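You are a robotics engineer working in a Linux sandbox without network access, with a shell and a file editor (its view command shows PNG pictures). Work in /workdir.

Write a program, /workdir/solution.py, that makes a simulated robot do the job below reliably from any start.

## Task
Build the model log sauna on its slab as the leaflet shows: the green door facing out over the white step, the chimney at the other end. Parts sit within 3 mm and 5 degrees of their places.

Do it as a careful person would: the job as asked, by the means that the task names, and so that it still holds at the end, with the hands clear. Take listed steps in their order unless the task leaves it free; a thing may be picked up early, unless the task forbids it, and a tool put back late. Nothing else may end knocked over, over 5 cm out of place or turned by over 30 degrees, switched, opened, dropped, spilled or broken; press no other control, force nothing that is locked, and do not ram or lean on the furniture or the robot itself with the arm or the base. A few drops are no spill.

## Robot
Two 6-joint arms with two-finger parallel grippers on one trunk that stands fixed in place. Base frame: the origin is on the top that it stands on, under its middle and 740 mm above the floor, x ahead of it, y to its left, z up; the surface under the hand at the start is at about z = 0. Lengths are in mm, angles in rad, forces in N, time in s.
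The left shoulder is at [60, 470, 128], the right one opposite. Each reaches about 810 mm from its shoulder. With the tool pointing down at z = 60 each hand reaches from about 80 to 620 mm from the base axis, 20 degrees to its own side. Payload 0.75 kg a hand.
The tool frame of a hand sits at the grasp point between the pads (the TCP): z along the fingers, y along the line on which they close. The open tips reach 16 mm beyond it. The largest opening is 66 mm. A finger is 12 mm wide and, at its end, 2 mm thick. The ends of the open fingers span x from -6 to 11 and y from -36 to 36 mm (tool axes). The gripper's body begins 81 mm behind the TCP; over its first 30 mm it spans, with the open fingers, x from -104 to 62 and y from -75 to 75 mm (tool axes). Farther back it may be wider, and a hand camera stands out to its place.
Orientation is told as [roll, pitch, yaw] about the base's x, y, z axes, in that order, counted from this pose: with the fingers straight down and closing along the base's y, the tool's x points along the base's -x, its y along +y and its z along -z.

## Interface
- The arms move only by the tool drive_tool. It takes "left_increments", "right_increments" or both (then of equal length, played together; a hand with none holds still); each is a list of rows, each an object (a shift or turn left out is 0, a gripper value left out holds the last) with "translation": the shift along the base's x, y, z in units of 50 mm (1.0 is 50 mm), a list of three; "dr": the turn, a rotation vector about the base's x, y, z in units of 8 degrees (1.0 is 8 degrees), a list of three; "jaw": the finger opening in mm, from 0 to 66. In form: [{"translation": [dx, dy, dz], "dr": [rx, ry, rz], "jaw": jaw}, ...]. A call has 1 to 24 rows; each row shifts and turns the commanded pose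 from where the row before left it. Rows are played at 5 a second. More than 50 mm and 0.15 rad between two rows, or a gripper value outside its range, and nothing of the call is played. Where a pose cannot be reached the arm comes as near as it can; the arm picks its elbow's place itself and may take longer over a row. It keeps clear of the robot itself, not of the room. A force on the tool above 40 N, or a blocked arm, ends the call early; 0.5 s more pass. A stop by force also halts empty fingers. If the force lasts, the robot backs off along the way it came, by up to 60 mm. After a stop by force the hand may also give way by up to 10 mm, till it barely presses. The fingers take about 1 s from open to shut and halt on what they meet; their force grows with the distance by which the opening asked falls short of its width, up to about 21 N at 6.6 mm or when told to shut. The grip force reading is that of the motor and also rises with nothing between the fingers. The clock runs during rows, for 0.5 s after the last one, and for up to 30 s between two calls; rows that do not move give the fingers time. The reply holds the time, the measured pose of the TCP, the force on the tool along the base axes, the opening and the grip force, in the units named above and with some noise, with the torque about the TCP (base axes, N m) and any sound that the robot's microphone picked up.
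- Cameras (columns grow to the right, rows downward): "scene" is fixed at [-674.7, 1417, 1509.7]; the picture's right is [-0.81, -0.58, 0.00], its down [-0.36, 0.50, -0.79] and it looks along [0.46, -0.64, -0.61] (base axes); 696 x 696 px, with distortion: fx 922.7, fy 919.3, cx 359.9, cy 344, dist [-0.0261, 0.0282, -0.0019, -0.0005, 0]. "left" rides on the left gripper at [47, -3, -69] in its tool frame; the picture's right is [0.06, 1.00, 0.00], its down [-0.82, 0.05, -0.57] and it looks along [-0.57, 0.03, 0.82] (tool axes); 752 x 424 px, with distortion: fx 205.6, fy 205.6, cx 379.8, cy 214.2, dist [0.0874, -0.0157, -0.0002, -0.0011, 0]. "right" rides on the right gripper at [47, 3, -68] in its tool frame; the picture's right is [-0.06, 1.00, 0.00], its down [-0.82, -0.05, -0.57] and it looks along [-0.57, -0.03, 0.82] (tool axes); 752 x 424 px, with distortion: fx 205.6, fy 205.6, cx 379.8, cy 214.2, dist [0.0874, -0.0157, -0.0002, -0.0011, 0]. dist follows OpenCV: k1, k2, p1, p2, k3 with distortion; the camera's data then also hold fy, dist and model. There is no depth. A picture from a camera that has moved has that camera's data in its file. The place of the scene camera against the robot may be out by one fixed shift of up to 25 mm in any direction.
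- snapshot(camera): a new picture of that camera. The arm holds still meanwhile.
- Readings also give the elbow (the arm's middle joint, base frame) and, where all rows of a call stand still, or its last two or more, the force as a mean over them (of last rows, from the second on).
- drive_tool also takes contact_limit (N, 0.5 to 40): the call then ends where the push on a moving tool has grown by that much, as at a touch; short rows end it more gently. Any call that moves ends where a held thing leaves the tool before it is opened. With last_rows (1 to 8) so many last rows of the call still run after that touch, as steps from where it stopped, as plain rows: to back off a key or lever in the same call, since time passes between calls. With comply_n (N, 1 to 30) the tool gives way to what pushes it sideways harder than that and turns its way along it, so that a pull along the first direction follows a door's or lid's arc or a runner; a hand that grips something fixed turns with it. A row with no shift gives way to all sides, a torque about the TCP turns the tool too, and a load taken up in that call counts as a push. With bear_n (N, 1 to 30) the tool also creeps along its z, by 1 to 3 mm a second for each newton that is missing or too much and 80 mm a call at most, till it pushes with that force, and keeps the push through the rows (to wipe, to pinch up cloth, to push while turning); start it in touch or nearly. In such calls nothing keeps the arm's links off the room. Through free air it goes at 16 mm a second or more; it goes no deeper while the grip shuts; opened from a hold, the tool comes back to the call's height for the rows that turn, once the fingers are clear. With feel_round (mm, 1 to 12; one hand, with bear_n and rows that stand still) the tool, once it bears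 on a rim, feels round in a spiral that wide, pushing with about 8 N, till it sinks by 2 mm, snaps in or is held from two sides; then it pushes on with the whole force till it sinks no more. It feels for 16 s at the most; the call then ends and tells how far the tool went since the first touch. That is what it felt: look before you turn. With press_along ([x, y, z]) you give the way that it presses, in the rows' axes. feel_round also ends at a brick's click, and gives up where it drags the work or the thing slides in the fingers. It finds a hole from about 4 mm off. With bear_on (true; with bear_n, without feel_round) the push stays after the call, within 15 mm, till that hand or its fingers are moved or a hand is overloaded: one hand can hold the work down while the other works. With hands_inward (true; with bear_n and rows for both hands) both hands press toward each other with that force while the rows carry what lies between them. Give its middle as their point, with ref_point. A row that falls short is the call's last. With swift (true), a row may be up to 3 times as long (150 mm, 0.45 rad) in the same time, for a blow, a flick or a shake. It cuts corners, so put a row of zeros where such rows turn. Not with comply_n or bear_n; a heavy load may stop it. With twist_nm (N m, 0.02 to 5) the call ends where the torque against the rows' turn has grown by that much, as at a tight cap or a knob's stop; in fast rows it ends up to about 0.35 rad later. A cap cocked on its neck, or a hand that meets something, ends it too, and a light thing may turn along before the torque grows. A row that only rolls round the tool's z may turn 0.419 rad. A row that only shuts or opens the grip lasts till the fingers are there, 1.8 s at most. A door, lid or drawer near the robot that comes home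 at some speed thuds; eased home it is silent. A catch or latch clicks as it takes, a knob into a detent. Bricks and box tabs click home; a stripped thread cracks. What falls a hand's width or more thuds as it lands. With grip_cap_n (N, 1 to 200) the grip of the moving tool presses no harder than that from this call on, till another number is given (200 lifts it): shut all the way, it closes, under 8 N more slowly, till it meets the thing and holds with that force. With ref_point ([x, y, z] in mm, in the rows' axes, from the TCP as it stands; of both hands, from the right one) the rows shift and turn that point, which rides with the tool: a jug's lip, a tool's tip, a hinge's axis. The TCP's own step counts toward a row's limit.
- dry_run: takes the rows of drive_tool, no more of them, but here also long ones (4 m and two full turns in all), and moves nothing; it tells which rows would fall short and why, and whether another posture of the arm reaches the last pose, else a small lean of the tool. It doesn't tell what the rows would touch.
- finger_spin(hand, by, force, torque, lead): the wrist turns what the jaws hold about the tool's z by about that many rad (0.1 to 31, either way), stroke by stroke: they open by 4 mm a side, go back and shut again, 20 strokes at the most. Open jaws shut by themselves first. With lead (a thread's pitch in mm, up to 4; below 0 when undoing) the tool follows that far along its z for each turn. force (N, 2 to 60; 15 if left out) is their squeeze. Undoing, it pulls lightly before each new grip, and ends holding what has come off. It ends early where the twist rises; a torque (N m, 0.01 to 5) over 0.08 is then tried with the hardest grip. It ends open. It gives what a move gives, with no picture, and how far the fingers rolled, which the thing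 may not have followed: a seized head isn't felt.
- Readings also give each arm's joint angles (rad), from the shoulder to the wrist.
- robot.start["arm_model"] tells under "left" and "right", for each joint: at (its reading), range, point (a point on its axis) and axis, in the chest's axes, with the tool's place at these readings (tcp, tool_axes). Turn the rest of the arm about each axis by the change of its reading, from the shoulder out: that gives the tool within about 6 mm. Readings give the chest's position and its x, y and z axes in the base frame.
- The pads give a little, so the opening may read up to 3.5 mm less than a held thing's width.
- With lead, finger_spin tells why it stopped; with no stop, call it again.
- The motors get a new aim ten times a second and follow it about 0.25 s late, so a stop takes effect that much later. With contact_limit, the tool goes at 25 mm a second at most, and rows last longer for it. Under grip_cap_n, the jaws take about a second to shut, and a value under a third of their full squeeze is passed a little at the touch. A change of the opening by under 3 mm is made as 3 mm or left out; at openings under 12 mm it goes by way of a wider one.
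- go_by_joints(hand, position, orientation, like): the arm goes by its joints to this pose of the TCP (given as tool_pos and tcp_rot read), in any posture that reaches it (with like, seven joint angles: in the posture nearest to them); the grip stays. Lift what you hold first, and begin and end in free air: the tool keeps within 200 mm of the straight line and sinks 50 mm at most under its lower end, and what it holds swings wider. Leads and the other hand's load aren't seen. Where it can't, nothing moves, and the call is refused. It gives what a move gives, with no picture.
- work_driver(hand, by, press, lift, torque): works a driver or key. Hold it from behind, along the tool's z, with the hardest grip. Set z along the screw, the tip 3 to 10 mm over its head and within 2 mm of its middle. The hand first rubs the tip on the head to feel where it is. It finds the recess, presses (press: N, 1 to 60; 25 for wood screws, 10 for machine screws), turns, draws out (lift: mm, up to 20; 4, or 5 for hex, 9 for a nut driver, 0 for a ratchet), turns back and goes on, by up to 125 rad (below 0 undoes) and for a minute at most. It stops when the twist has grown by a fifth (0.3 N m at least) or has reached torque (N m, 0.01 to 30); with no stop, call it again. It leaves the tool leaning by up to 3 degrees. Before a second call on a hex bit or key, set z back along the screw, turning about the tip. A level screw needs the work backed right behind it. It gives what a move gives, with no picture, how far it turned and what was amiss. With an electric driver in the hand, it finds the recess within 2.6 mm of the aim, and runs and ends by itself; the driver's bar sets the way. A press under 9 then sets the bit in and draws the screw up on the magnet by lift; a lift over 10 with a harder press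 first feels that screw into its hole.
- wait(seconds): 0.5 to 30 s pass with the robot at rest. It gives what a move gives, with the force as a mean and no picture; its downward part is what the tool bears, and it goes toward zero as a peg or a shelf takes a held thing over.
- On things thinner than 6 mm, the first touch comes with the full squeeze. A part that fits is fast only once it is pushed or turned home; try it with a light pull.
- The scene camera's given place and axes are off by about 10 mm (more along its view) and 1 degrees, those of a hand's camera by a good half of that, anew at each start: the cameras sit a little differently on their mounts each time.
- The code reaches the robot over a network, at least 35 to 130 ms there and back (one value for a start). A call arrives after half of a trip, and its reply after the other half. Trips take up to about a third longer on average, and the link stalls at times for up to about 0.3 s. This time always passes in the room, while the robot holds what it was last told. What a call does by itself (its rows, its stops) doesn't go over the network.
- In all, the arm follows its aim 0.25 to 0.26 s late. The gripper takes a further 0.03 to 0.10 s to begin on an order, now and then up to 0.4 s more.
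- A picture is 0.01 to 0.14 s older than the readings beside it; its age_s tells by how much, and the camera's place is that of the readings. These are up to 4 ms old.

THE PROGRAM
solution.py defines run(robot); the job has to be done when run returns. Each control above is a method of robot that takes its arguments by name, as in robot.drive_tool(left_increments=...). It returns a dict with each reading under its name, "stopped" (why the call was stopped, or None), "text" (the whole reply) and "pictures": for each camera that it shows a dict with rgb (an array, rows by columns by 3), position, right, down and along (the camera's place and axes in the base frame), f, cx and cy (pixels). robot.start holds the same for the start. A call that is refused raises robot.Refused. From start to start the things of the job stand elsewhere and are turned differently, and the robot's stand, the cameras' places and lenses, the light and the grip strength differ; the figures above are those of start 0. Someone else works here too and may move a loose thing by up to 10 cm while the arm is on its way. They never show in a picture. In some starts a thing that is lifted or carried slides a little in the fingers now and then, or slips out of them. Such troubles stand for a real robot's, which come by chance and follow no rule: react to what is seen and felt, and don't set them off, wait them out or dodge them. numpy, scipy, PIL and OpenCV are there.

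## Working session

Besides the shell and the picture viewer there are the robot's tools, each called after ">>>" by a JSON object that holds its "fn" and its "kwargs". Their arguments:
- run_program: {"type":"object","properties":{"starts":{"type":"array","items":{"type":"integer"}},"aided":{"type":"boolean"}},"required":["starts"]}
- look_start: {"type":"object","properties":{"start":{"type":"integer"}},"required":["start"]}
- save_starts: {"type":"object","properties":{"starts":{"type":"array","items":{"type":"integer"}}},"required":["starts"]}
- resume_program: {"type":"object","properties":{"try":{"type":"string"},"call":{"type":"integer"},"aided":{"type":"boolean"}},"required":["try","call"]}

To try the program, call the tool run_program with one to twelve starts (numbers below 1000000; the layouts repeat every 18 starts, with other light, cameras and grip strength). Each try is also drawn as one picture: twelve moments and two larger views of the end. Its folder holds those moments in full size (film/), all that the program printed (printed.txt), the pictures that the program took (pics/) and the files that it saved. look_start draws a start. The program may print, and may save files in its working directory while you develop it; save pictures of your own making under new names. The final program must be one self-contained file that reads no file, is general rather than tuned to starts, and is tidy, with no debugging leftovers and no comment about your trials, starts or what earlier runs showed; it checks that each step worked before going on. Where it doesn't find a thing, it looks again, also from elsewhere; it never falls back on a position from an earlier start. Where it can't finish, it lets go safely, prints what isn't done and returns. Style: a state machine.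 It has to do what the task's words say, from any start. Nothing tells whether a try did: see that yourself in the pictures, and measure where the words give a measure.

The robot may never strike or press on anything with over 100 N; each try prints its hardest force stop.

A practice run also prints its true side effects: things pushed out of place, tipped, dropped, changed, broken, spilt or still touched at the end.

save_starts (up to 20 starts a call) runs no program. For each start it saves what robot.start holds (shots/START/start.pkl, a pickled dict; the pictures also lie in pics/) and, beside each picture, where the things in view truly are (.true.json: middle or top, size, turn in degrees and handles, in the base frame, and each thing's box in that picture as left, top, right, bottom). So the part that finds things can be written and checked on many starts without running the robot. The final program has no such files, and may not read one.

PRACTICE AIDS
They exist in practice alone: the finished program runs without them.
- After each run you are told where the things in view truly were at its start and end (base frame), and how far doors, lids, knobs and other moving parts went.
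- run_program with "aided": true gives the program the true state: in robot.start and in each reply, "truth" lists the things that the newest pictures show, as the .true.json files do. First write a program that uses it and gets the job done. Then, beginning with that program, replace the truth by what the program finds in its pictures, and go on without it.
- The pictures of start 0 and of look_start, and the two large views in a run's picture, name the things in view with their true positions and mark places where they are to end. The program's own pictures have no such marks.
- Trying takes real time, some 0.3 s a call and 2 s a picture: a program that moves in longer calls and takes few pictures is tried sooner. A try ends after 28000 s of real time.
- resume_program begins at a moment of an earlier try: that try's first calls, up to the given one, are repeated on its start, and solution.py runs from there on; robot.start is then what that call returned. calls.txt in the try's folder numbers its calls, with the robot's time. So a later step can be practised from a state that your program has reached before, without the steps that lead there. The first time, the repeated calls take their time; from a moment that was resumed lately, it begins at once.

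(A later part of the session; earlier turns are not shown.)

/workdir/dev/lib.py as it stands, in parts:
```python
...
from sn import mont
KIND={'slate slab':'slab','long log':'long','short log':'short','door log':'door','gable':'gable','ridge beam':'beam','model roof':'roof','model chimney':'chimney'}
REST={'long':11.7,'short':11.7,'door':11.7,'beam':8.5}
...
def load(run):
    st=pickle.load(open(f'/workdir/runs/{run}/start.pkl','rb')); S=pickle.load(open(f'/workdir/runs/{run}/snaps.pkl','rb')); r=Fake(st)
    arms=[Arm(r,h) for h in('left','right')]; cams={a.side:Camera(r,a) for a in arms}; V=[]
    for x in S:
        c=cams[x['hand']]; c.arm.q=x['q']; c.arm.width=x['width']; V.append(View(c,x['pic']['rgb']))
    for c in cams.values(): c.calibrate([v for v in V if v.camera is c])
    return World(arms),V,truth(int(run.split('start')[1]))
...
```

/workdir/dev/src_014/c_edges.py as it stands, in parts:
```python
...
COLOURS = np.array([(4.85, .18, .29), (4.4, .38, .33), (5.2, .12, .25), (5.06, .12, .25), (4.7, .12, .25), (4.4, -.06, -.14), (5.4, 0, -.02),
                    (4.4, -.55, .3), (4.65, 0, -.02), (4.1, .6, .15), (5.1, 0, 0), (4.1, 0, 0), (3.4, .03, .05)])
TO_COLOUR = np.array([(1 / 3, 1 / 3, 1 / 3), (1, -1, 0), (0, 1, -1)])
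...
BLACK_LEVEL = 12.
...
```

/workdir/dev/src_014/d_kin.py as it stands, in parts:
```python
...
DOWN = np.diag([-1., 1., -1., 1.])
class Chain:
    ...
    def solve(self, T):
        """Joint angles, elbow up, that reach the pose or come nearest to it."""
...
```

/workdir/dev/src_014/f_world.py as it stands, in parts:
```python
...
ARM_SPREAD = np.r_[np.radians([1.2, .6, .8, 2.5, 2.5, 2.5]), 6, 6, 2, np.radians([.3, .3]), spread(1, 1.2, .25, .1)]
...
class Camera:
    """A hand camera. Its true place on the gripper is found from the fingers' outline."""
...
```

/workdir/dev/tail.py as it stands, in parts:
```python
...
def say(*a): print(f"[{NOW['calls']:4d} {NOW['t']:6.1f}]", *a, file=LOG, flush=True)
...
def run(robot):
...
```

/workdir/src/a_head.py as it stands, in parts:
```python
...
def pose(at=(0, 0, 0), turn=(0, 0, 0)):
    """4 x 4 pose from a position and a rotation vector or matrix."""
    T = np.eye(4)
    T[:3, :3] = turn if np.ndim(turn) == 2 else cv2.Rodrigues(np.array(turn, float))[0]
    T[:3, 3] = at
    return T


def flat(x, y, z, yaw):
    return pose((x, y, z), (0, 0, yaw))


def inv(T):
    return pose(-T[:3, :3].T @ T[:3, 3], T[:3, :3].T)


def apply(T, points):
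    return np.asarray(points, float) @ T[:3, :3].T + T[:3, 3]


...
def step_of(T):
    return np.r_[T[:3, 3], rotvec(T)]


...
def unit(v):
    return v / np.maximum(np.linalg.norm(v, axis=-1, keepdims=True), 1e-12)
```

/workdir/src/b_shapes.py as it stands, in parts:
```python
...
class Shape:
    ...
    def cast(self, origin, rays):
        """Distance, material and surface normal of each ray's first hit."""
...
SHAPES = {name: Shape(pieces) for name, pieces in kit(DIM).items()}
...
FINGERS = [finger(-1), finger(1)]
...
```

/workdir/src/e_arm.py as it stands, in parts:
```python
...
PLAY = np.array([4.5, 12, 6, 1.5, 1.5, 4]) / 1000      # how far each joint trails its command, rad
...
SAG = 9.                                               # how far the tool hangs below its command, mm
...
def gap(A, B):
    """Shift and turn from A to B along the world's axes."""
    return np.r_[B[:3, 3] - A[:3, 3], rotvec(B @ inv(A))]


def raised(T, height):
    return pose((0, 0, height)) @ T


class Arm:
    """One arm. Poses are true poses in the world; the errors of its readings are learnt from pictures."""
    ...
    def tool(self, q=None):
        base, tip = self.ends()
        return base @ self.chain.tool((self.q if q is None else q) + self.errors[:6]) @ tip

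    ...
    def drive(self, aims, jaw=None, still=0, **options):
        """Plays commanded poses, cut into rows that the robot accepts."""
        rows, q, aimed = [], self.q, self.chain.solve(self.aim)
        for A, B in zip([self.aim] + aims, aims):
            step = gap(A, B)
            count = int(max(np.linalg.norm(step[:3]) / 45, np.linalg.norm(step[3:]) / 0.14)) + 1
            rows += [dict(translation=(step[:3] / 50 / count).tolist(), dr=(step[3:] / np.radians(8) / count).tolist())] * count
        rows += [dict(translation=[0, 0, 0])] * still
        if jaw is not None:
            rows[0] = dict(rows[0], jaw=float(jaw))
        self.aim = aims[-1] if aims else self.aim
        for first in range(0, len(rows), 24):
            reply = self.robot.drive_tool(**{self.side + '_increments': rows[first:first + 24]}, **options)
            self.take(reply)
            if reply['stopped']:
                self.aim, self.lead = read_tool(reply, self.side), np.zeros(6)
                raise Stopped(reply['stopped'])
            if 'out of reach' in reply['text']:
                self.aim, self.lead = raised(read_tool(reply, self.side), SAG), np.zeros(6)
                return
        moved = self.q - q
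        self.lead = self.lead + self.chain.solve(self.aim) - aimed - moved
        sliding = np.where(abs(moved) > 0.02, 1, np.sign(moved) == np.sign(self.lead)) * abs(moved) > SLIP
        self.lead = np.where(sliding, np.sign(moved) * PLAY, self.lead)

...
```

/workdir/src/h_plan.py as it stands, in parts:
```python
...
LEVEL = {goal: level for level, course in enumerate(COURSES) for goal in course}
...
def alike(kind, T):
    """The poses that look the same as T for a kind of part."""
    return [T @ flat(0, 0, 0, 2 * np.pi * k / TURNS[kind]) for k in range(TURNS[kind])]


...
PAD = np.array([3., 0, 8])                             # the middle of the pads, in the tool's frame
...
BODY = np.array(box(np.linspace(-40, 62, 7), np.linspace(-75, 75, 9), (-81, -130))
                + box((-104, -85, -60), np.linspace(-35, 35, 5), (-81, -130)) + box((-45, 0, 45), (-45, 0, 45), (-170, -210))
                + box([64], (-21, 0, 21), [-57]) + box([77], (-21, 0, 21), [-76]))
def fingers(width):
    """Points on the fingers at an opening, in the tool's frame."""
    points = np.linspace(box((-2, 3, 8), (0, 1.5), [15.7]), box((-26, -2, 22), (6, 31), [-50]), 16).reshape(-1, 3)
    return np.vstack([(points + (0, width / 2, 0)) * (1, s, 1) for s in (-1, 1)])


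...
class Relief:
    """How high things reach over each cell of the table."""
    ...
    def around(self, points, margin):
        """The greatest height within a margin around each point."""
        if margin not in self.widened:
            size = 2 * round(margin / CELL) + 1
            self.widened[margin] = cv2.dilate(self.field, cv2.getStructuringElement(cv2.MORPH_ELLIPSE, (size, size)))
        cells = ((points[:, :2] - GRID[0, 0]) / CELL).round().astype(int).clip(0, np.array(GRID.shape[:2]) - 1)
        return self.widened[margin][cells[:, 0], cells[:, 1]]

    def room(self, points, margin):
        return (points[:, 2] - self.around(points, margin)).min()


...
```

```bash
cd /workdir && python dev/sum.py 014 | head -90; grep -h -i "STOPPED\|NOTE" runs/01[134]*/log.txt | cut -c1-700 | head -20
```

```text
== 014_start11
66 lo3 r 0 A.. L0.6 v24:0.96/113 T[0.3 -0. 0.4 -0. -0.1 -0.3]
89 lo5 l 0 A.. L4. L-0.2 v29:0.91/120 T[0.2 -0.5 0.4 0. -0.4 0.]
114 sh9 r -7 A.. L1.6 L-0.4 v34:0.93/94 T[0.2 0.1 -0.1 -0. 0.1 0.1]
140 do6 l 0 A.. L4.7 L4.6 v39:0.91/111 T[-0.7 0. 0.4 0.5 0.3 -0.1]
169 lo4 r 0 A.. L3.6 L-0.1 v44:0.93/106 T[-0.1 -0.4 0. 0. 0. -0.1]
194 lo1 l 0 A.. L5.6 L4.8 A.. L3.3 L0.5 v51:0.99/108 T[0.1 -0.1 0.1 0. -0.2 -0.1]
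229 do7 l 7 A.. L0.6 v56:0.90/103 T[-0.1 0.2 0.6 0.4 -0.3 -0.]
254 sh8 r 7 A... L3.4 L0.4 v62:0.94/104 T[-0.2 0.2 0.3 -0. 0.5 -0.1]
282 lo0 r 0 A.!.. L1.1 L-0.6 v68:0.96/101 T[-0.3 0.4 0.1 -0. -0.1 0.2]
321 lo2 l 0 A.. L2.7 L-0.9 v73:0.95/107 T[-0.2 0.4 -0.1 -0. -0.3 -0.2]
347 ga11 r 7 A.. L1.9 L0.4 v78:0.85/90 T[-0.4 0.1 0.7 -0. -0.1 -0.2]
378 ga10 l 22 A.. L4.3 L4.1 v83:0.93/107 T[0.4 -0.5 -0.7 0.1 -0.4 0.]
404 be12 l 15 RECOVER@414 A... L5.1 L3.3 v89:0.80/146 T[0.2 -0.7 1.6 0.1 -0. -0.2]
434 ro13 r 0 <NOTE right hand out of reach, approached as far as the arm can: row 17> A.!.. L1.9 L1.7 v95:0.80/350 T[0.9 -1.6 1. 0.6 -0.2 0.1]
482 ch14 l 22 A.. L8. L6.6 v100:0.59/69 T[0.4 -0.4 -0.9 0.6 0.4 -0.3] FINISH@508
== 014_start14
66 lo4 l 0 <FORGET lo4 [357.8 137.8 11.7]> SEARCH@71
81 lo4 l 0 A.. L0.5 v28:0.94/117 T[0. 0.3 -0.2 -0. 0.2 0.1]
106 lo3 r 0 A.. L2. L-0.7 v33:0.97/114 T[0.2 0.2 -0.1 -0. 0.2 0.2]
131 do7 l 0 A.. L4.6 L0.4 v38:0.95/104 T[0.1 0.4 0.8 0.3 -0.3 0.7]
157 sh9 r -15! A.. L0.9 v43:0.90/99 T[-0. -0.2 0.2 0.1 0. 0.1]
184 lo1 r 0 A.. L0.8 v48:0.95/110 T[0. -0.3 0.2 0. 0. -0.]
205 lo5 l 0 A.. L0.7 v53:0.89/112 T[0.2 -0.1 0.7 -0. -0.3 0.2]
228 do6 l 7! A.. L0.9 v58:0.93/107 T[-0.1 0.1 1. 0.3 -0.5 0.2]
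256 sh8 r 22 A.. L1.5 L0.4 v63:0.94/117 T[-0.8 -0.1 0.2 -0. 0.2 -0.5]
281 lo0 r 7 A.. L3.9 L0.4 v68:0.79/61 T[-0.1 -0.3 -0.1 0. 0.1 0.]
305 lo2 l 0 A.. L2.5 L-0.8 v73:0.88/107 T[0.1 0.3 0.8 -0.1 -0.3 -0.1]
331 ga10 r 7 A.. L1.7 L1.3 v78:0.87/88 T[-1.4 -0.4 0.8 -0.4 -0. -0.]
355 ga11 l 22 A.. L0.2 v83:0.86/100 T[0.1 0.2 -0.2 -0.2 -0.3 0.1]
380 be12 l 15 A.... L6.3 L4.5 v90:0.73/142 F[0.3 -0.1 2.2 0.1 0.2 -0.3]
414 be12 r 22 A.. L6.8 L6.7 v95:0.59/137 T[-0.1 -1. 1.6 0.9 0.2 0.1]
444 ro13 r 15 <NOTE right hand out of reach, approached as far as the arm can: row 8 > A.!.!.!.! L8.7 L7.1 v102:0.16/314 <FORGET ro13 [335.1 -1.7 87.9]> SEARCH@522 <NOTE right hand out of reach, approached as far as the arm can: row 8 > FINISH@533 <NOTE right hand out of reach, approached as far as the arm can: row 17>
== 014_start16
66 lo5 r 0 A.. L4.8 L4.5 v24:0.97/116 T[-0.3 0. 0.8 -0.1 0.1 0.1]
88 lo3 l 0 A.. L3.1 L-0. v29:0.92/120 T[0. 0.3 0.3 -0.1 -0.3 0.]
114 sh8 r 0 A.. L0.4 v34:0.82/96 T[-0. 0.3 0.2 -0. -0.1 0.1]
139 do7 l 0 <STOPPED stopped in row 4 (left hand): the held thing left the tool; th> RECOVER@147 <FORGET do7 [246.2 348.4 51.]> SEARCH@149
159 do7 l 0 A.. L0.5 v43:0.95/108 T[-0.3 -0.2 0.6 0.4 -0.2 0.1]
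179 lo1 r 0 A.. L1. L0.9 v48:0.82/106 T[0.4 -0.2 0.3 -0.1 0.6 0.1]
205 lo4 l 0 A.. L4.5 L0.8 v53:0.96/112 T[0.2 0. 1. -0.1 -0.7 -0.]
228 sh9 r 0! A.... L2.9 L2.4 v60:0.71/97 T[-0.4 -0. 1. 0.1 -0.7 -0.2]
261 do6 l 15 A.. L1.7 L1.6 v65:0.86/109 T[-0.1 -0.2 0.7 0.3 -0.2 -0.]
287 lo2 r 0 A.. L0.5 v70:0.96/97 T[0.2 -0.6 0.5 0. 0.3 -0.4]
310 lo0 l 7 A.. L-0.3 v75:0.92/107 T[-0.1 0.8 0.3 -0.1 -0.1 -0.1]
333 ga11 r 0 A.. L3.3 L0.2 v80:0.83/81 T[0.1 0.5 0.9 -0.1 -0.3 -0.1]
357 ga10 l 7 A.. L1.4 L0.7 v85:0.96/84 T[-0.1 -0.3 0.6 -0.1 -0.4 -0.2]
381 be12 l 22 A... L6.5 L3.4 v91:0.62/152 T[0.5 -1.1 1.6 0. 0.1 -0.2]
406 ro13 r 0 <NOTE right hand out of reach, approached as far as the arm can: row 6 > A <STOPPED stopped (right hand): the arm was blocked; the commanded pose >. <NOTE right hand out of reach, approached as far as the arm can: row 10> <NOTE right hand out of reach, approached as far as the arm can: row 1 > <STOPPED stopped in row 10 (right hand): the force on the tool passed i> RECOVER@425 A.. L6.6 L6.4 v97:0.73/284 F[-3. 1.8 4.3 1.8 -0.2 0.]
443 ro13 r 0 A... L5. L2.4 v103:0.71/315 F[-2.7 -0.8 1.3 0.3 -0.2 0.2]
473 ro13 r 0 A.. L2.9 L1.8 v108:0.67/326 F[-2.9 -0.4 1.4 0.3 -0.2 0.1]
495 ro13 r 0 A.. L2.1 L1.5 v113:0.63/333 F[-3.2 -0.2 1.3 0.3 -0.2 0.4]
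517 ro13 r 0 A.. L1.7 L1.6 v118:0.66/324 F[-2.5 0.3 1.2 0.2 -0.2 0.3]
539 ro13 r 0 A.. L3.2 L1.2 v123:0.66/312 F[-2.5 0.3 1.1 0.3 -0.2 0.2]
564 ro13 r 0! A.. L2.1 L1.6 v128:0.62/328 F[-2.8 0.2 1.4 0.2 -0.2 0.2]
591 ro13 r 0 A... L2.6 L2.1 v134:0.66/315 F[-2.5 0.4 1.1 0.2 -0.2 0.1] FINISH@628
== 014_start6
66 lo4 r 0! A.. L0.9 v24:0.95/105 T[-0.6 0.4 0.4 -0. -0.2 -0.1]
91 lo3 l 7 <FORGET lo3 [230.6 155.9 11.6]> SEARCH@95
105 lo3 l 7 A.. L4.6 L4.5 v33:0.93/112 T[0. 0.4 0.2 -0. -0.1 0.]
131 do7 l 15 A.. L2.4 L0.8 v38:0.85/114 T[-0.3 0.6 0.6 0.4 -0.3 0.1]
157 sh8 r -30 A.. L3.8 L1.2 v43:0.95/83 T[0. 0.6 0.2 0. -0.1 0.1]
188 lo1 l 0 A.. L0.3 v48:0.82/106 T[0.1 -0.5 -0.4 -0. -0.3 -0.4]
210 lo5 l 7 A.. L3.3 L0.5 v53:0.86/110 T[0.3 0.3 0.4 -0.1 0.2 0.2]
232 do6 l 22 A... L1.4 L0.2 v59:0.91/124 T[0.4 0.1 0.1 0.3 -0.2 -0.3]
259 sh9 r -30 <FORGET sh9 [242.8 -436.3 12.3]> SEARCH@265
276 sh9 r -30 A.. L2.6 L0.5 v68:0.88/74 T[0.1 0.5 0.4 0.1 -0. -0.1]
301 lo2 r -7 A.. L3.1 L1.1 v73:0.97/100 T[-0.3 0. -0.7 0.1 -0.6 -0.2]
327 lo0 r 15 A.. L4.9 L4.6 v78:0.87/101 T[0.2 0.2 -0.1 -0. 0.2 0.]
350 ga10 r 0 A.. L0.3 v83:0.85/81 T[-0.3 -0.3 0.4 0.1 0.1 0.2]
381 ga11 l 0 A.. L2.1 L1.7 v88:0.77/78 T[0.5 -0.1 1.1 0.5 -0.2 0.1]
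413 be12 l 7 RECOVER@423 A.. L7.6 L7.3 v93:0.47/126 F[-0.5 -0.8 2.5 -0. -0.4 0.2]
438 be12 l 7 A..!. L7.2 L7.2 v99:0.84/130 T[0.1 -0.2 1.6 -0. -0.4 0.4]
473 ro13 r -15 A.. L7.3 L7.2 v104:0.33/240 <FORGET ro13 [266.8 9.2 88.]> SEARCH@499 <FORGET ch14 [404.8 113.1 -0.6]> SEARCH@573 SEARCH@637 SEARCH@701 SEARCH@765 FINISH@829
[ 445  790.8] NOTE right hand out of reach, approached as far as the arm can: row 17 (row 17: the arm is stretched; short by 8.0 mm and 0.035 rad)
[ 456  857.4] NOTE right hand out of reach, approached as far as the arm can: row 8 (row 8: joint 5 at its end (1 is at the shoulder); short by 8.0 mm and 0.07 rad)
[ 530  947.2] NOTE right hand out of reach, approached as far as the arm can: row 8 (row 8: joint 6 at its end (1 is at the shoulder); short by 12.0 mm and 0.105 rad)
[ 535  970.0] NOTE right hand out of reach, approached as far as the arm can: row 17 (row 17: joint 6 at its end (1 is at the shoulder); short by 3.0 mm and 0.052 rad)
[ 147  305.7] STOPPED stopped in row 4 (left hand): the held thing left the tool; the commanded pose is now the measured one | t: 305.7 left_tool_pos: [246.3, 360.2, 58.1] left_tcp_rot: [-0.019, -0.043, 1.454] left_contact_force: [-0.7, 0.4, -2.8] left_moment: [-0.01, -0.05, 0.04] left_gripper_width: 0.0 left_finger_force: 19.8 left_joint angles: [0.578, -0.284, 0.0, 2.478, -0.058, 0.949, 2.063] left_elbow: [37.0, 485.0, 433.0] right_tool_pos: [239.3, -462.2, 267.2] right_tcp_rot: [0.051, -0.042, -0.016] right_contact_force: [1.5, 0.2, 1.3] right_moment: [-0.03, -0.03, 0.04] right_gripper_width: 37.8 right_finger_force: 0.1 right_joint angles: [-0.012, -0.611, 0.0, 1.986, 0.052, 1.726, 0.01]
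[ 417  807.0] NOTE right hand out of reach, approached as far as the arm can: row 6 (row 6: joint 5 at its end (1 is at the shoulder); short by 11.0 mm and 0.0 rad)
[ 418  807.9] STOPPED stopped (right hand): the arm was blocked; the commanded pose is now the measured one | t: 807.9 left_tool_pos: [227.8, 477.7, 257.6] left_tcp_rot: [0.052, 0.042, -0.044] left_contact_force: [-0.7, -0.8, -0.6] left_mean force: [0.85, -0.04, 0.3] left_moment: [0.05, -0.03, -0.04] left_gripper_width: 31.8 left_finger_force: 0.1 left_joint angles: [0.019, -0.6, 0.0, 2.012, -0.056, 1.772, -0.035] left_elbow: [-61.0, 471.9, 409.1] right_tool_pos: [526.1, -299.2, 314.3] right_tcp_rot: [0.075, -0.124, 0.035] right_contact_force: [0.3, 0.8, -2.3] right_mean force: [-5.1, -1.31, -13.6] right_moment: [0.09, -0.06, -0.05] right_gripper_width: 11.3 right_finger_force: 33.2 right_jo
[ 422  819.6] NOTE right hand out of reach, approached as far as the arm can: row 10 (row 10: joint 5 at its end (1 is at the shoulder); short by 36.0 mm and 0.035 rad)
[ 423  820.5] NOTE right hand out of reach, approached as far as the arm can: row 1 (row 1: joint 5 at its end (1 is at the shoulder); short by 39.0 mm and 0.035 rad)
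[ 425  826.8] STOPPED stopped in row 10 (right hand): the force on the tool passed its limit at 40 N (the readings are from after the stop); the commanded pose is now the measured one | t: 826.8 left_tool_pos: [227.8, 477.8, 257.8] left_tcp_rot: [0.052, 0.042, -0.042] left_contact_force: [0.2, -0.2, -0.8] left_moment: [0.04, -0.03, -0.01] left_gripper_width: 31.8 left_finger_force: 0.1 left_joint angles: [0.017, -0.6, 0.0, 2.011, -0.054, 1.772, -0.035] left_elbow: [-61.0, 471.9, 409.1] right_tool_pos: [242.1, -559.8, 85.0] right_tcp_rot: [-0.127, -0.494, 0.546] right_contact_force: [1.8, -2.2, 0.3] right_moment: [0.11, -0.04, 0.57] right_gripper_width: 14.1 right_finger_force: 33.0 right_joi
```

```bash
cd /workdir && cat > dev/mock.py <<'E'
"""python dev/mock.py LAYOUT [faults]  -- crude kinematic stand-in for the robot; logic tests only.
faults: drop:N:phase:how  (N-th grip; phase lift|carry|align; how up|side|askew|flat) ; move:N"""
import sys,os,pickle,json,glob,time
layout=int(sys.argv[1]); faults=[f.split(':') for f in sys.argv[2:]]
tag='m'+'_'.join(sys.argv[1:]).replace(':','-'); d=f'/workdir/runs/{tag}'; os.system(f'rm -rf {d}'); os.makedirs(d); os.chdir(d)
exec(''.join(open(f).read() for f in sorted(glob.glob('/workdir/src/*.py')))+open('/workdir/dev/tail.py').read())
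rng=np.random.default_rng(layout)
KIND={'slate slab':'slab','long log':'long','short log':'short','door log':'door','gable':'gable','ridge beam':'beam','model roof':'roof','model chimney':'chimney'}
REST={'long':11.7,'short':11.7,'door':11.7,'beam':8.5}
class Thing:
    def __init__(s,k,T): s.kind,s.T,s.shape,s.hand,s.goal=k,T,SHAPES[k],None,None
class Mock:
    class Refused(Exception): pass
    def __init__(s):
        s.start=pickle.load(open(f'/workdir/shots/{layout}/start.pkl','rb')); s.t=0.; s.things=[]; s.grips=0
        for t in json.load(open(f'/workdir/shots/{layout}/pics/000_scene.true.json'))['things']:
            k=KIND.get(t['name'])
            if k: s.things.append(Thing(k,flat(*t['centre'][:2],REST.get(k,0),np.radians(t['yaw']))))
        x=max([520]+[c[0]+8 for p in s.things[1:] for c in apply(p.T,p.shape.points) if -130<c[1]<260 and p.kind!='roof']); y=max([50]+[c[1]+225 for p in s.things if p.kind=='roof' for c in apply(p.T,p.shape.points) if c[0]>x])
        x,y={13:(530,0),6:(558,47),2:(565,16),10:(547,86),1:(567,96),8:(521,99),9:(558,75),17:(561,72),0:(540,60)}.get(layout,(x,y))
        s.things.append(Thing('leaflet',flat(x,y,0,0))); s.arms={}; s.cams={}
        for side in('left','right'):
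            a=s.arms[side]=Arm(s,side); a.errors=np.r_[rng.normal(size=17)*ARM_SPREAD*.6,np.zeros(6)]; a.cmd=a.aim.copy(); s.cams[side]=Camera(s,a)
            L=s.cams[side].lens; L.full=cv2.resize(L.rays,None,fx=4,fy=4,interpolation=cv2.INTER_LINEAR).reshape(-1,3)
    def reply(s,**k):
        o=dict(stopped=None,text='',t=s.t)
        for side,a in s.arms.items():
            T=a.chain.tool(a.q); o[side+'_tool_pos']=T[:3,3].round(1); o[side+'_tcp_rot']=Rotation.from_matrix((T@DOWN)[:3,:3]).as_euler('xyz'); o[side+'_gripper_width']=a.width
        return {**o,**k}
    def wait(s,seconds): s.t+=seconds; return s.reply()
    def land(s,p,turn=None):
        R=p.T[:3,:3] if turn is None else p.T[:3,:3]@pose(turn=turn)[:3,:3]
        k=abs(R[2]).argmax(); v=R[:,k]*np.sign(R[2,k]); ax=np.cross(v,(0,0,1)); R=pose(turn=unit(ax)*np.arcsin(min(1,np.linalg.norm(ax))))[:3,:3]@R
        T=pose(p.T[:3,3]*(1,1,0),R); rel=Relief([(o.shape,o.T) for o in s.things if o is not p and not o.hand])
        p.T=raised(T,-rel.room(apply(T,p.shape.wires),0)); p.hand=p.goal=None
    def release(s,p):
        p.hand=None; slab=s.things[0].T
        for g in LEVEL:
            for T in alike(g.kind,slab@g.place) if g.kind==p.kind else():
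                e=gap(T,p.T)
                if abs(e[:2]).max()<2.5 and abs(e[2])<12 and abs(e[3:]).max()<.06: p.T,p.goal=pose(e[:3]*(.3,.3,0))@T,g; return
        s.land(p)
    def drive_tool(s,left_increments=None,right_increments=None,**k):
        side='left' if left_increments else 'right'; a=s.arms[side]; rows=left_increments or right_increments; assert 0<len(rows)<=24; s.t+=.5
        for n,r in enumerate(rows):
            d,w=np.array(r.get('translation',[0,0,0]))*50,np.array(r.get('dr',[0,0,0]))*np.radians(8); assert np.linalg.norm(d)<=50 and np.linalg.norm(w)<=.15
            a.cmd=pose(a.cmd[:3,3]+d,pose(turn=w)[:3,:3]@a.cmd[:3,:3]); s.t+=.2
            q=a.chain.solve(raised(a.cmd,-SAG)); ql=q.clip(*a.chain.limits.T); a.q=a.q.clip(ql-PLAY,ql+PLAY)
            held=next((p for p in s.things if p.hand is a),None)
            if held: held.T=a.tool()@held.rel
            e=gap(a.chain.tool(a.chain.solve(a.cmd).clip(*a.chain.limits.T)),a.cmd)
            if np.linalg.norm(e[:3])>3: a.cmd=a.chain.tool(a.q); return s.reply(text=f'{side} hand out of reach, short by {e}')
            pts=apply(a.tool(),np.vstack([BODY,fingers(a.width)]))
            for p in s.things:
                if p is not held:
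                    x=max(p.shape.depth(apply(inv(p.T),pts)).max(),p.shape.depth(apply(inv(p.T)@held.T,held.shape.wires)).max()-3 if held else 0)
                    if x>2.5: say('NOTE HIT',p.kind,round(x,1))
            if 'jaw' in r:
                assert 0<=r['jaw']<=66
                if held and r['jaw']>a.width: s.release(held); held=None
                if not held:
                    old,a.width=a.width,r['jaw']
                    for p in s.things[1:-1] if a.width<old else():
                        D=inv(p.T)@a.tool(); l,rr=(old/2-p.shape.cast(apply(D,PAD+(0,old/2*u,0)),-u*D[None,:3,1])[0][0] for u in(-1,1))
                        if l+rr>a.width:
                            a.width=l+rr-1.5; p.hand,p.goal=a,None; p.rel=pose((0,(l-rr)/2,0))@inv(D); s.grips+=1; p.z0=p.T[2,3]
                            k=abs(p.rel[1,:3]).argmax(); ax=np.cross(p.rel[:3,k]*np.sign(p.rel[1,k]),(0,1,0))
                            if np.linalg.norm(ax)<.35: p.rel=pose(PAD)@pose(turn=ax)@pose(-PAD)@p.rel
                            break
            for f in faults:
                if held and f[0]=='drop' and int(f[1])==s.grips and f[2]==NOW['state'] and (n>=len(rows)//2):
                    if f[3]!='askew': held.T=pose((*rng.normal(size=2)*10,0))@held.T
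                    held.T=pose(held.T[:3,3],pose(turn=(0,0,rng.normal()*.25))[:3,:3]@held.T[:3,:3])
                    s.land(held,dict(side=(np.pi/2,0,0),flat=(np.pi/2,0,0),over=(np.pi,0,0)).get(f[3])); a.width=0; a.cmd=a.chain.tool(a.q); faults.remove(f)
                    say('NOTE DROP',held.kind,step_of(held.T)*U); return s.reply(stopped='the held thing left the tool')
                if f[0]=='move' and int(f[1])==s.grips+1 and NOW['state']=='approach':
                    p=min(s.things[1:-1],key=lambda p:np.linalg.norm(gap(p.T,NOW['b'].job.part.pose())[:3])); rel=Relief([(o.shape,o.T) for o in s.things if o is not p])
                    for _ in range(300):
                        T=pose((*rng.uniform(-70,70,2),0))@p.T@flat(0,0,0,rng.normal()*.3)
                        if rel.around(apply(T,p.shape.wires),10).max()<1 and np.linalg.norm(gap(T,p.T)[:2])>30: p.T=T; break
                    faults.remove(f); say('NOTE MOVE',p.kind,p.T[:3,3])
        return s.reply()
    def snapshot(s,camera):
        a,c=s.arms[camera],s.cams[camera]; eye=a.tool()@c.mount; L=c.lens
        scene=[(p.shape,inv(eye)@p.T) for p in s.things]+[(sh,inv(c.mount)@pose((0,u*a.width/2,0))) for sh,u in zip(FINGERS,(-1,1))]
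        depth,mat,nor=np.full(len(L.full),np.inf),np.zeros(len(L.full),int),np.tile(eye[2,:3],(len(L.full),1))
        for sh,T in scene:
            near=np.isfinite(sh.cast(inv(T)[:3,3],L.rays.reshape(-1,3)@T[:3,:3])[0]).reshape(L.rays.shape[:2])
            i=np.flatnonzero(cv2.resize(cv2.dilate(near.astype(np.uint8),np.ones((5,5))),None,fx=4,fy=4,interpolation=0))
            if len(i):
                d,m,n=sh.cast(inv(T)[:3,3],L.full[i]@T[:3,:3]); h=d<depth[i]; depth[i[h]],mat[i[h]],nor[i[h]]=d[h],m[h],n[h]@T[:3,:3].T
        shade=.62+.38*((nor@eye[:3,:3].T)@unit(np.array([.25,.15,1]))).clip(-.5)
        rgb=(np.exp(COLOURS@np.linalg.inv(TO_COLOUR).T)[mat]*shade[:,None]-BLACK_LEVEL).reshape(424,752,3)
        rgb=cv2.GaussianBlur(rgb,(0,0),.8)+rng.normal(size=rgb.shape)*1.5
        return s.reply(pictures={camera:dict(rgb=rgb.clip(0,255).astype(np.uint8))})
M=Mock(); run(M)
print(tag,'TRUE: built',sum(p.goal is not None for p in M.things),'of 15')
E
export OMP_NUM_THREADS=1 OPENBLAS_NUM_THREADS=1; (time python dev/mock.py 7) > /tmp/m7.txt 2>&1 & (time python dev/mock.py 13 move:2 drop:3:lift:up) > /tmp/m13.txt 2>&1; wait; cat /tmp/m7.txt /tmp/m13.txt; python dev/sum.py m
```

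```text
The sauna is built.
real 342 cpu 333 sim 651 calls 487 pics 116
m7 TRUE: built 15 of 15

real	5m45.780s
user	5m32.883s
sys	0m3.475s
The sauna is built.
real 395 cpu 386 sim 680 calls 541 pics 128 search@96 STOP@143 recover@143 search@145
m13_move-2_drop-3-lift-up TRUE: built 15 of 15

real	6m39.027s
user	6m25.709s
sys	0m3.770s
== m13_move-2_drop-3-lift-up
66 be12 l 22 table A.. L-0.3 v24:0.90/53
90 lo0 r 0 <NOTE MOVE long [330.5 -208.9 11.7]> <FORGET lo0 [393.4 -212.1 11.7]> SEARCH@96
107 lo0 r 0 A.. L-0.1 v33:0.54/116 v34:0.80/75 v35:0.93/75 T[-0.2 -0.2 -0.1 0.1 0.1 -0.]
136 lo3 r 7 <NOTE DROP long [382.9 -252.3 12. -0. 0. 7.1]> <STOPPED the held thing left the tool |> RECOVER@143 <FORGET lo3 [363.6 -259.4 41.4]> SEARCH@145
156 lo3 r 0 A.. L-0.2 v44:0.54/115 v45:0.85/78 v46:0.94/77 T[-0.1 -0.2 -0.1 0.1 0. -0.]
185 sh9 r 7 A.. L-0.4 v51:0.64/100 v52:0.94/53 v53:0.84/58 T[0.1 -0.1 -0.2 0.1 -0.1 -0.]
213 do6 l -15 A.. L-0.4 v58:0.85/96 T[-0.2 0. -0.1 -0.1 -0.1 -0.]
235 lo4 r 0 A.. L-0.1 v63:0.52/105 v64:0.83/64 v65:0.94/59 T[0.1 -0.1 -0.2 0. 0. -0.]
266 lo2 r -7 A.. L-0.2 v70:0.85/103 T[-0. -0.2 -0.1 0. 0.1 -0.]
288 do7 l 15 A.. L-0.2 v75:0.81/101 T[-0.2 -0. -0. 0.1 0. 0.]
310 ga11 r 0 table A.. L-0.1 v80:0.86/110
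332 sh8 r 7 A.. L-0.3 v85:0.82/99 T[-0. -0.1 -0.2 0. -0. -0.]
353 lo1 l 22 A.. L-0.3 v90:0.82/114 T[0. 0.1 -0. 0. 0. -0.]
377 lo5 l -7 table A.. L-0.1 v95:0.86/113
397 lo5 r -7 A.. L-0.1 v100:0.74/101 T[0.7 -0.2 -0.4 0. 0.3 -0.]
419 ga11 r 0 A.. L-0.1 v105:0.81/82 T[0. -0.1 -0. -0. -0.1 -0.]
440 ga10 l 38 A.. L-0.4 v110:0.87/91 T[-0.1 0.1 -0.1 -0.1 -0.1 0.]
463 be12 r 0 A.. L-5.4 v115:1.00/130 T[-0.7 -0. -0.7 -0. -0.2 -0.]
486 ro13 r 7 A.. L-0.9 v120:0.90/254 v121:0.90/196 v122:0.94/215 T[0.3 -0.3 -0. 0. -0. -0.]
516 ch14 l -45 A.. L-0.4 v127:1.00/86 T[0.1 0.1 -0.1 -0. -0. -0.] FINISH@539
== m7
66 ch14 l 7 table A.. L-0.4 v24:0.99/74
90 lo3 r 0 A.. L-0.4 v29:0.54/114 v30:0.85/76 v31:0.92/74 T[-0.1 -0.2 -0. 0.1 -0. 0.]
122 lo1 l 0 A.. L-0.4 v36:0.52/114 v37:0.90/77 v38:0.87/55 T[-0.2 0.1 -0.1 -0.1 0. -0.]
152 do7 l 7 A.. L-0.4 v43:0.80/105 T[-0.2 0. -0.2 -0. 0.1 -0.]
172 sh9 r 22 A.. L-0.5 v48:0.92/128 T[-0.1 0. -0. 0. -0.1 -0.]
195 lo2 r 7 A.. L-0.3 v53:0.56/107 v54:0.82/65 v55:0.94/55 T[-0. -0.2 0.1 0.1 -0.1 -0.]
224 lo4 l 0 A.. L-0.4 v60:0.52/110 v61:0.87/55 v62:0.71/35 T[-0.2 0. -0.1 -0. 0. 0.]
254 do6 l 15 A.. L-0.3 v67:0.92/113 T[-0.1 0. -0. 0. 0.1 -0.]
275 sh8 r 22 A.. L-0.5 v72:0.91/124 T[-0.1 0. -0. 0. -0.1 0.]
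298 lo0 r 0 A.. L-0.3 v77:0.53/100 v78:0.78/60 v79:0.89/56 T[0.2 -0.2 -0.1 0. -0.1 -0.]
326 lo5 l 7 A.. L-0.3 v84:0.55/103 v85:0.92/57 v86:0.71/35 T[-0. -0. -0.1 -0.1 0. -0.]
355 ga10 r 7 A.. L-0.2 v91:0.82/90 T[0.1 -0.1 0.1 0. 0. 0.]
377 ga11 l 22 A.. L-0.4 v96:0.91/96 T[0. -0. 0. 0. -0.1 0.]
400 be12 l -30 A.. L-0.6 v101:0.99/113 T[-0.2 0. -0.3 0.1 -0. -0.]
423 ro13 r 22 A.. L-0.8 v106:0.84/242 v107:0.90/207 v108:0.94/205 T[0.2 0.1 0. 0. -0.1 0.]
456 ch14 l 30 A.. L-0.7 v113:0.47/30 v114:0.86/35 v115:0.93/34 T[0.1 0.2 0. 0.1 -0.1 0.] FINISH@485
```

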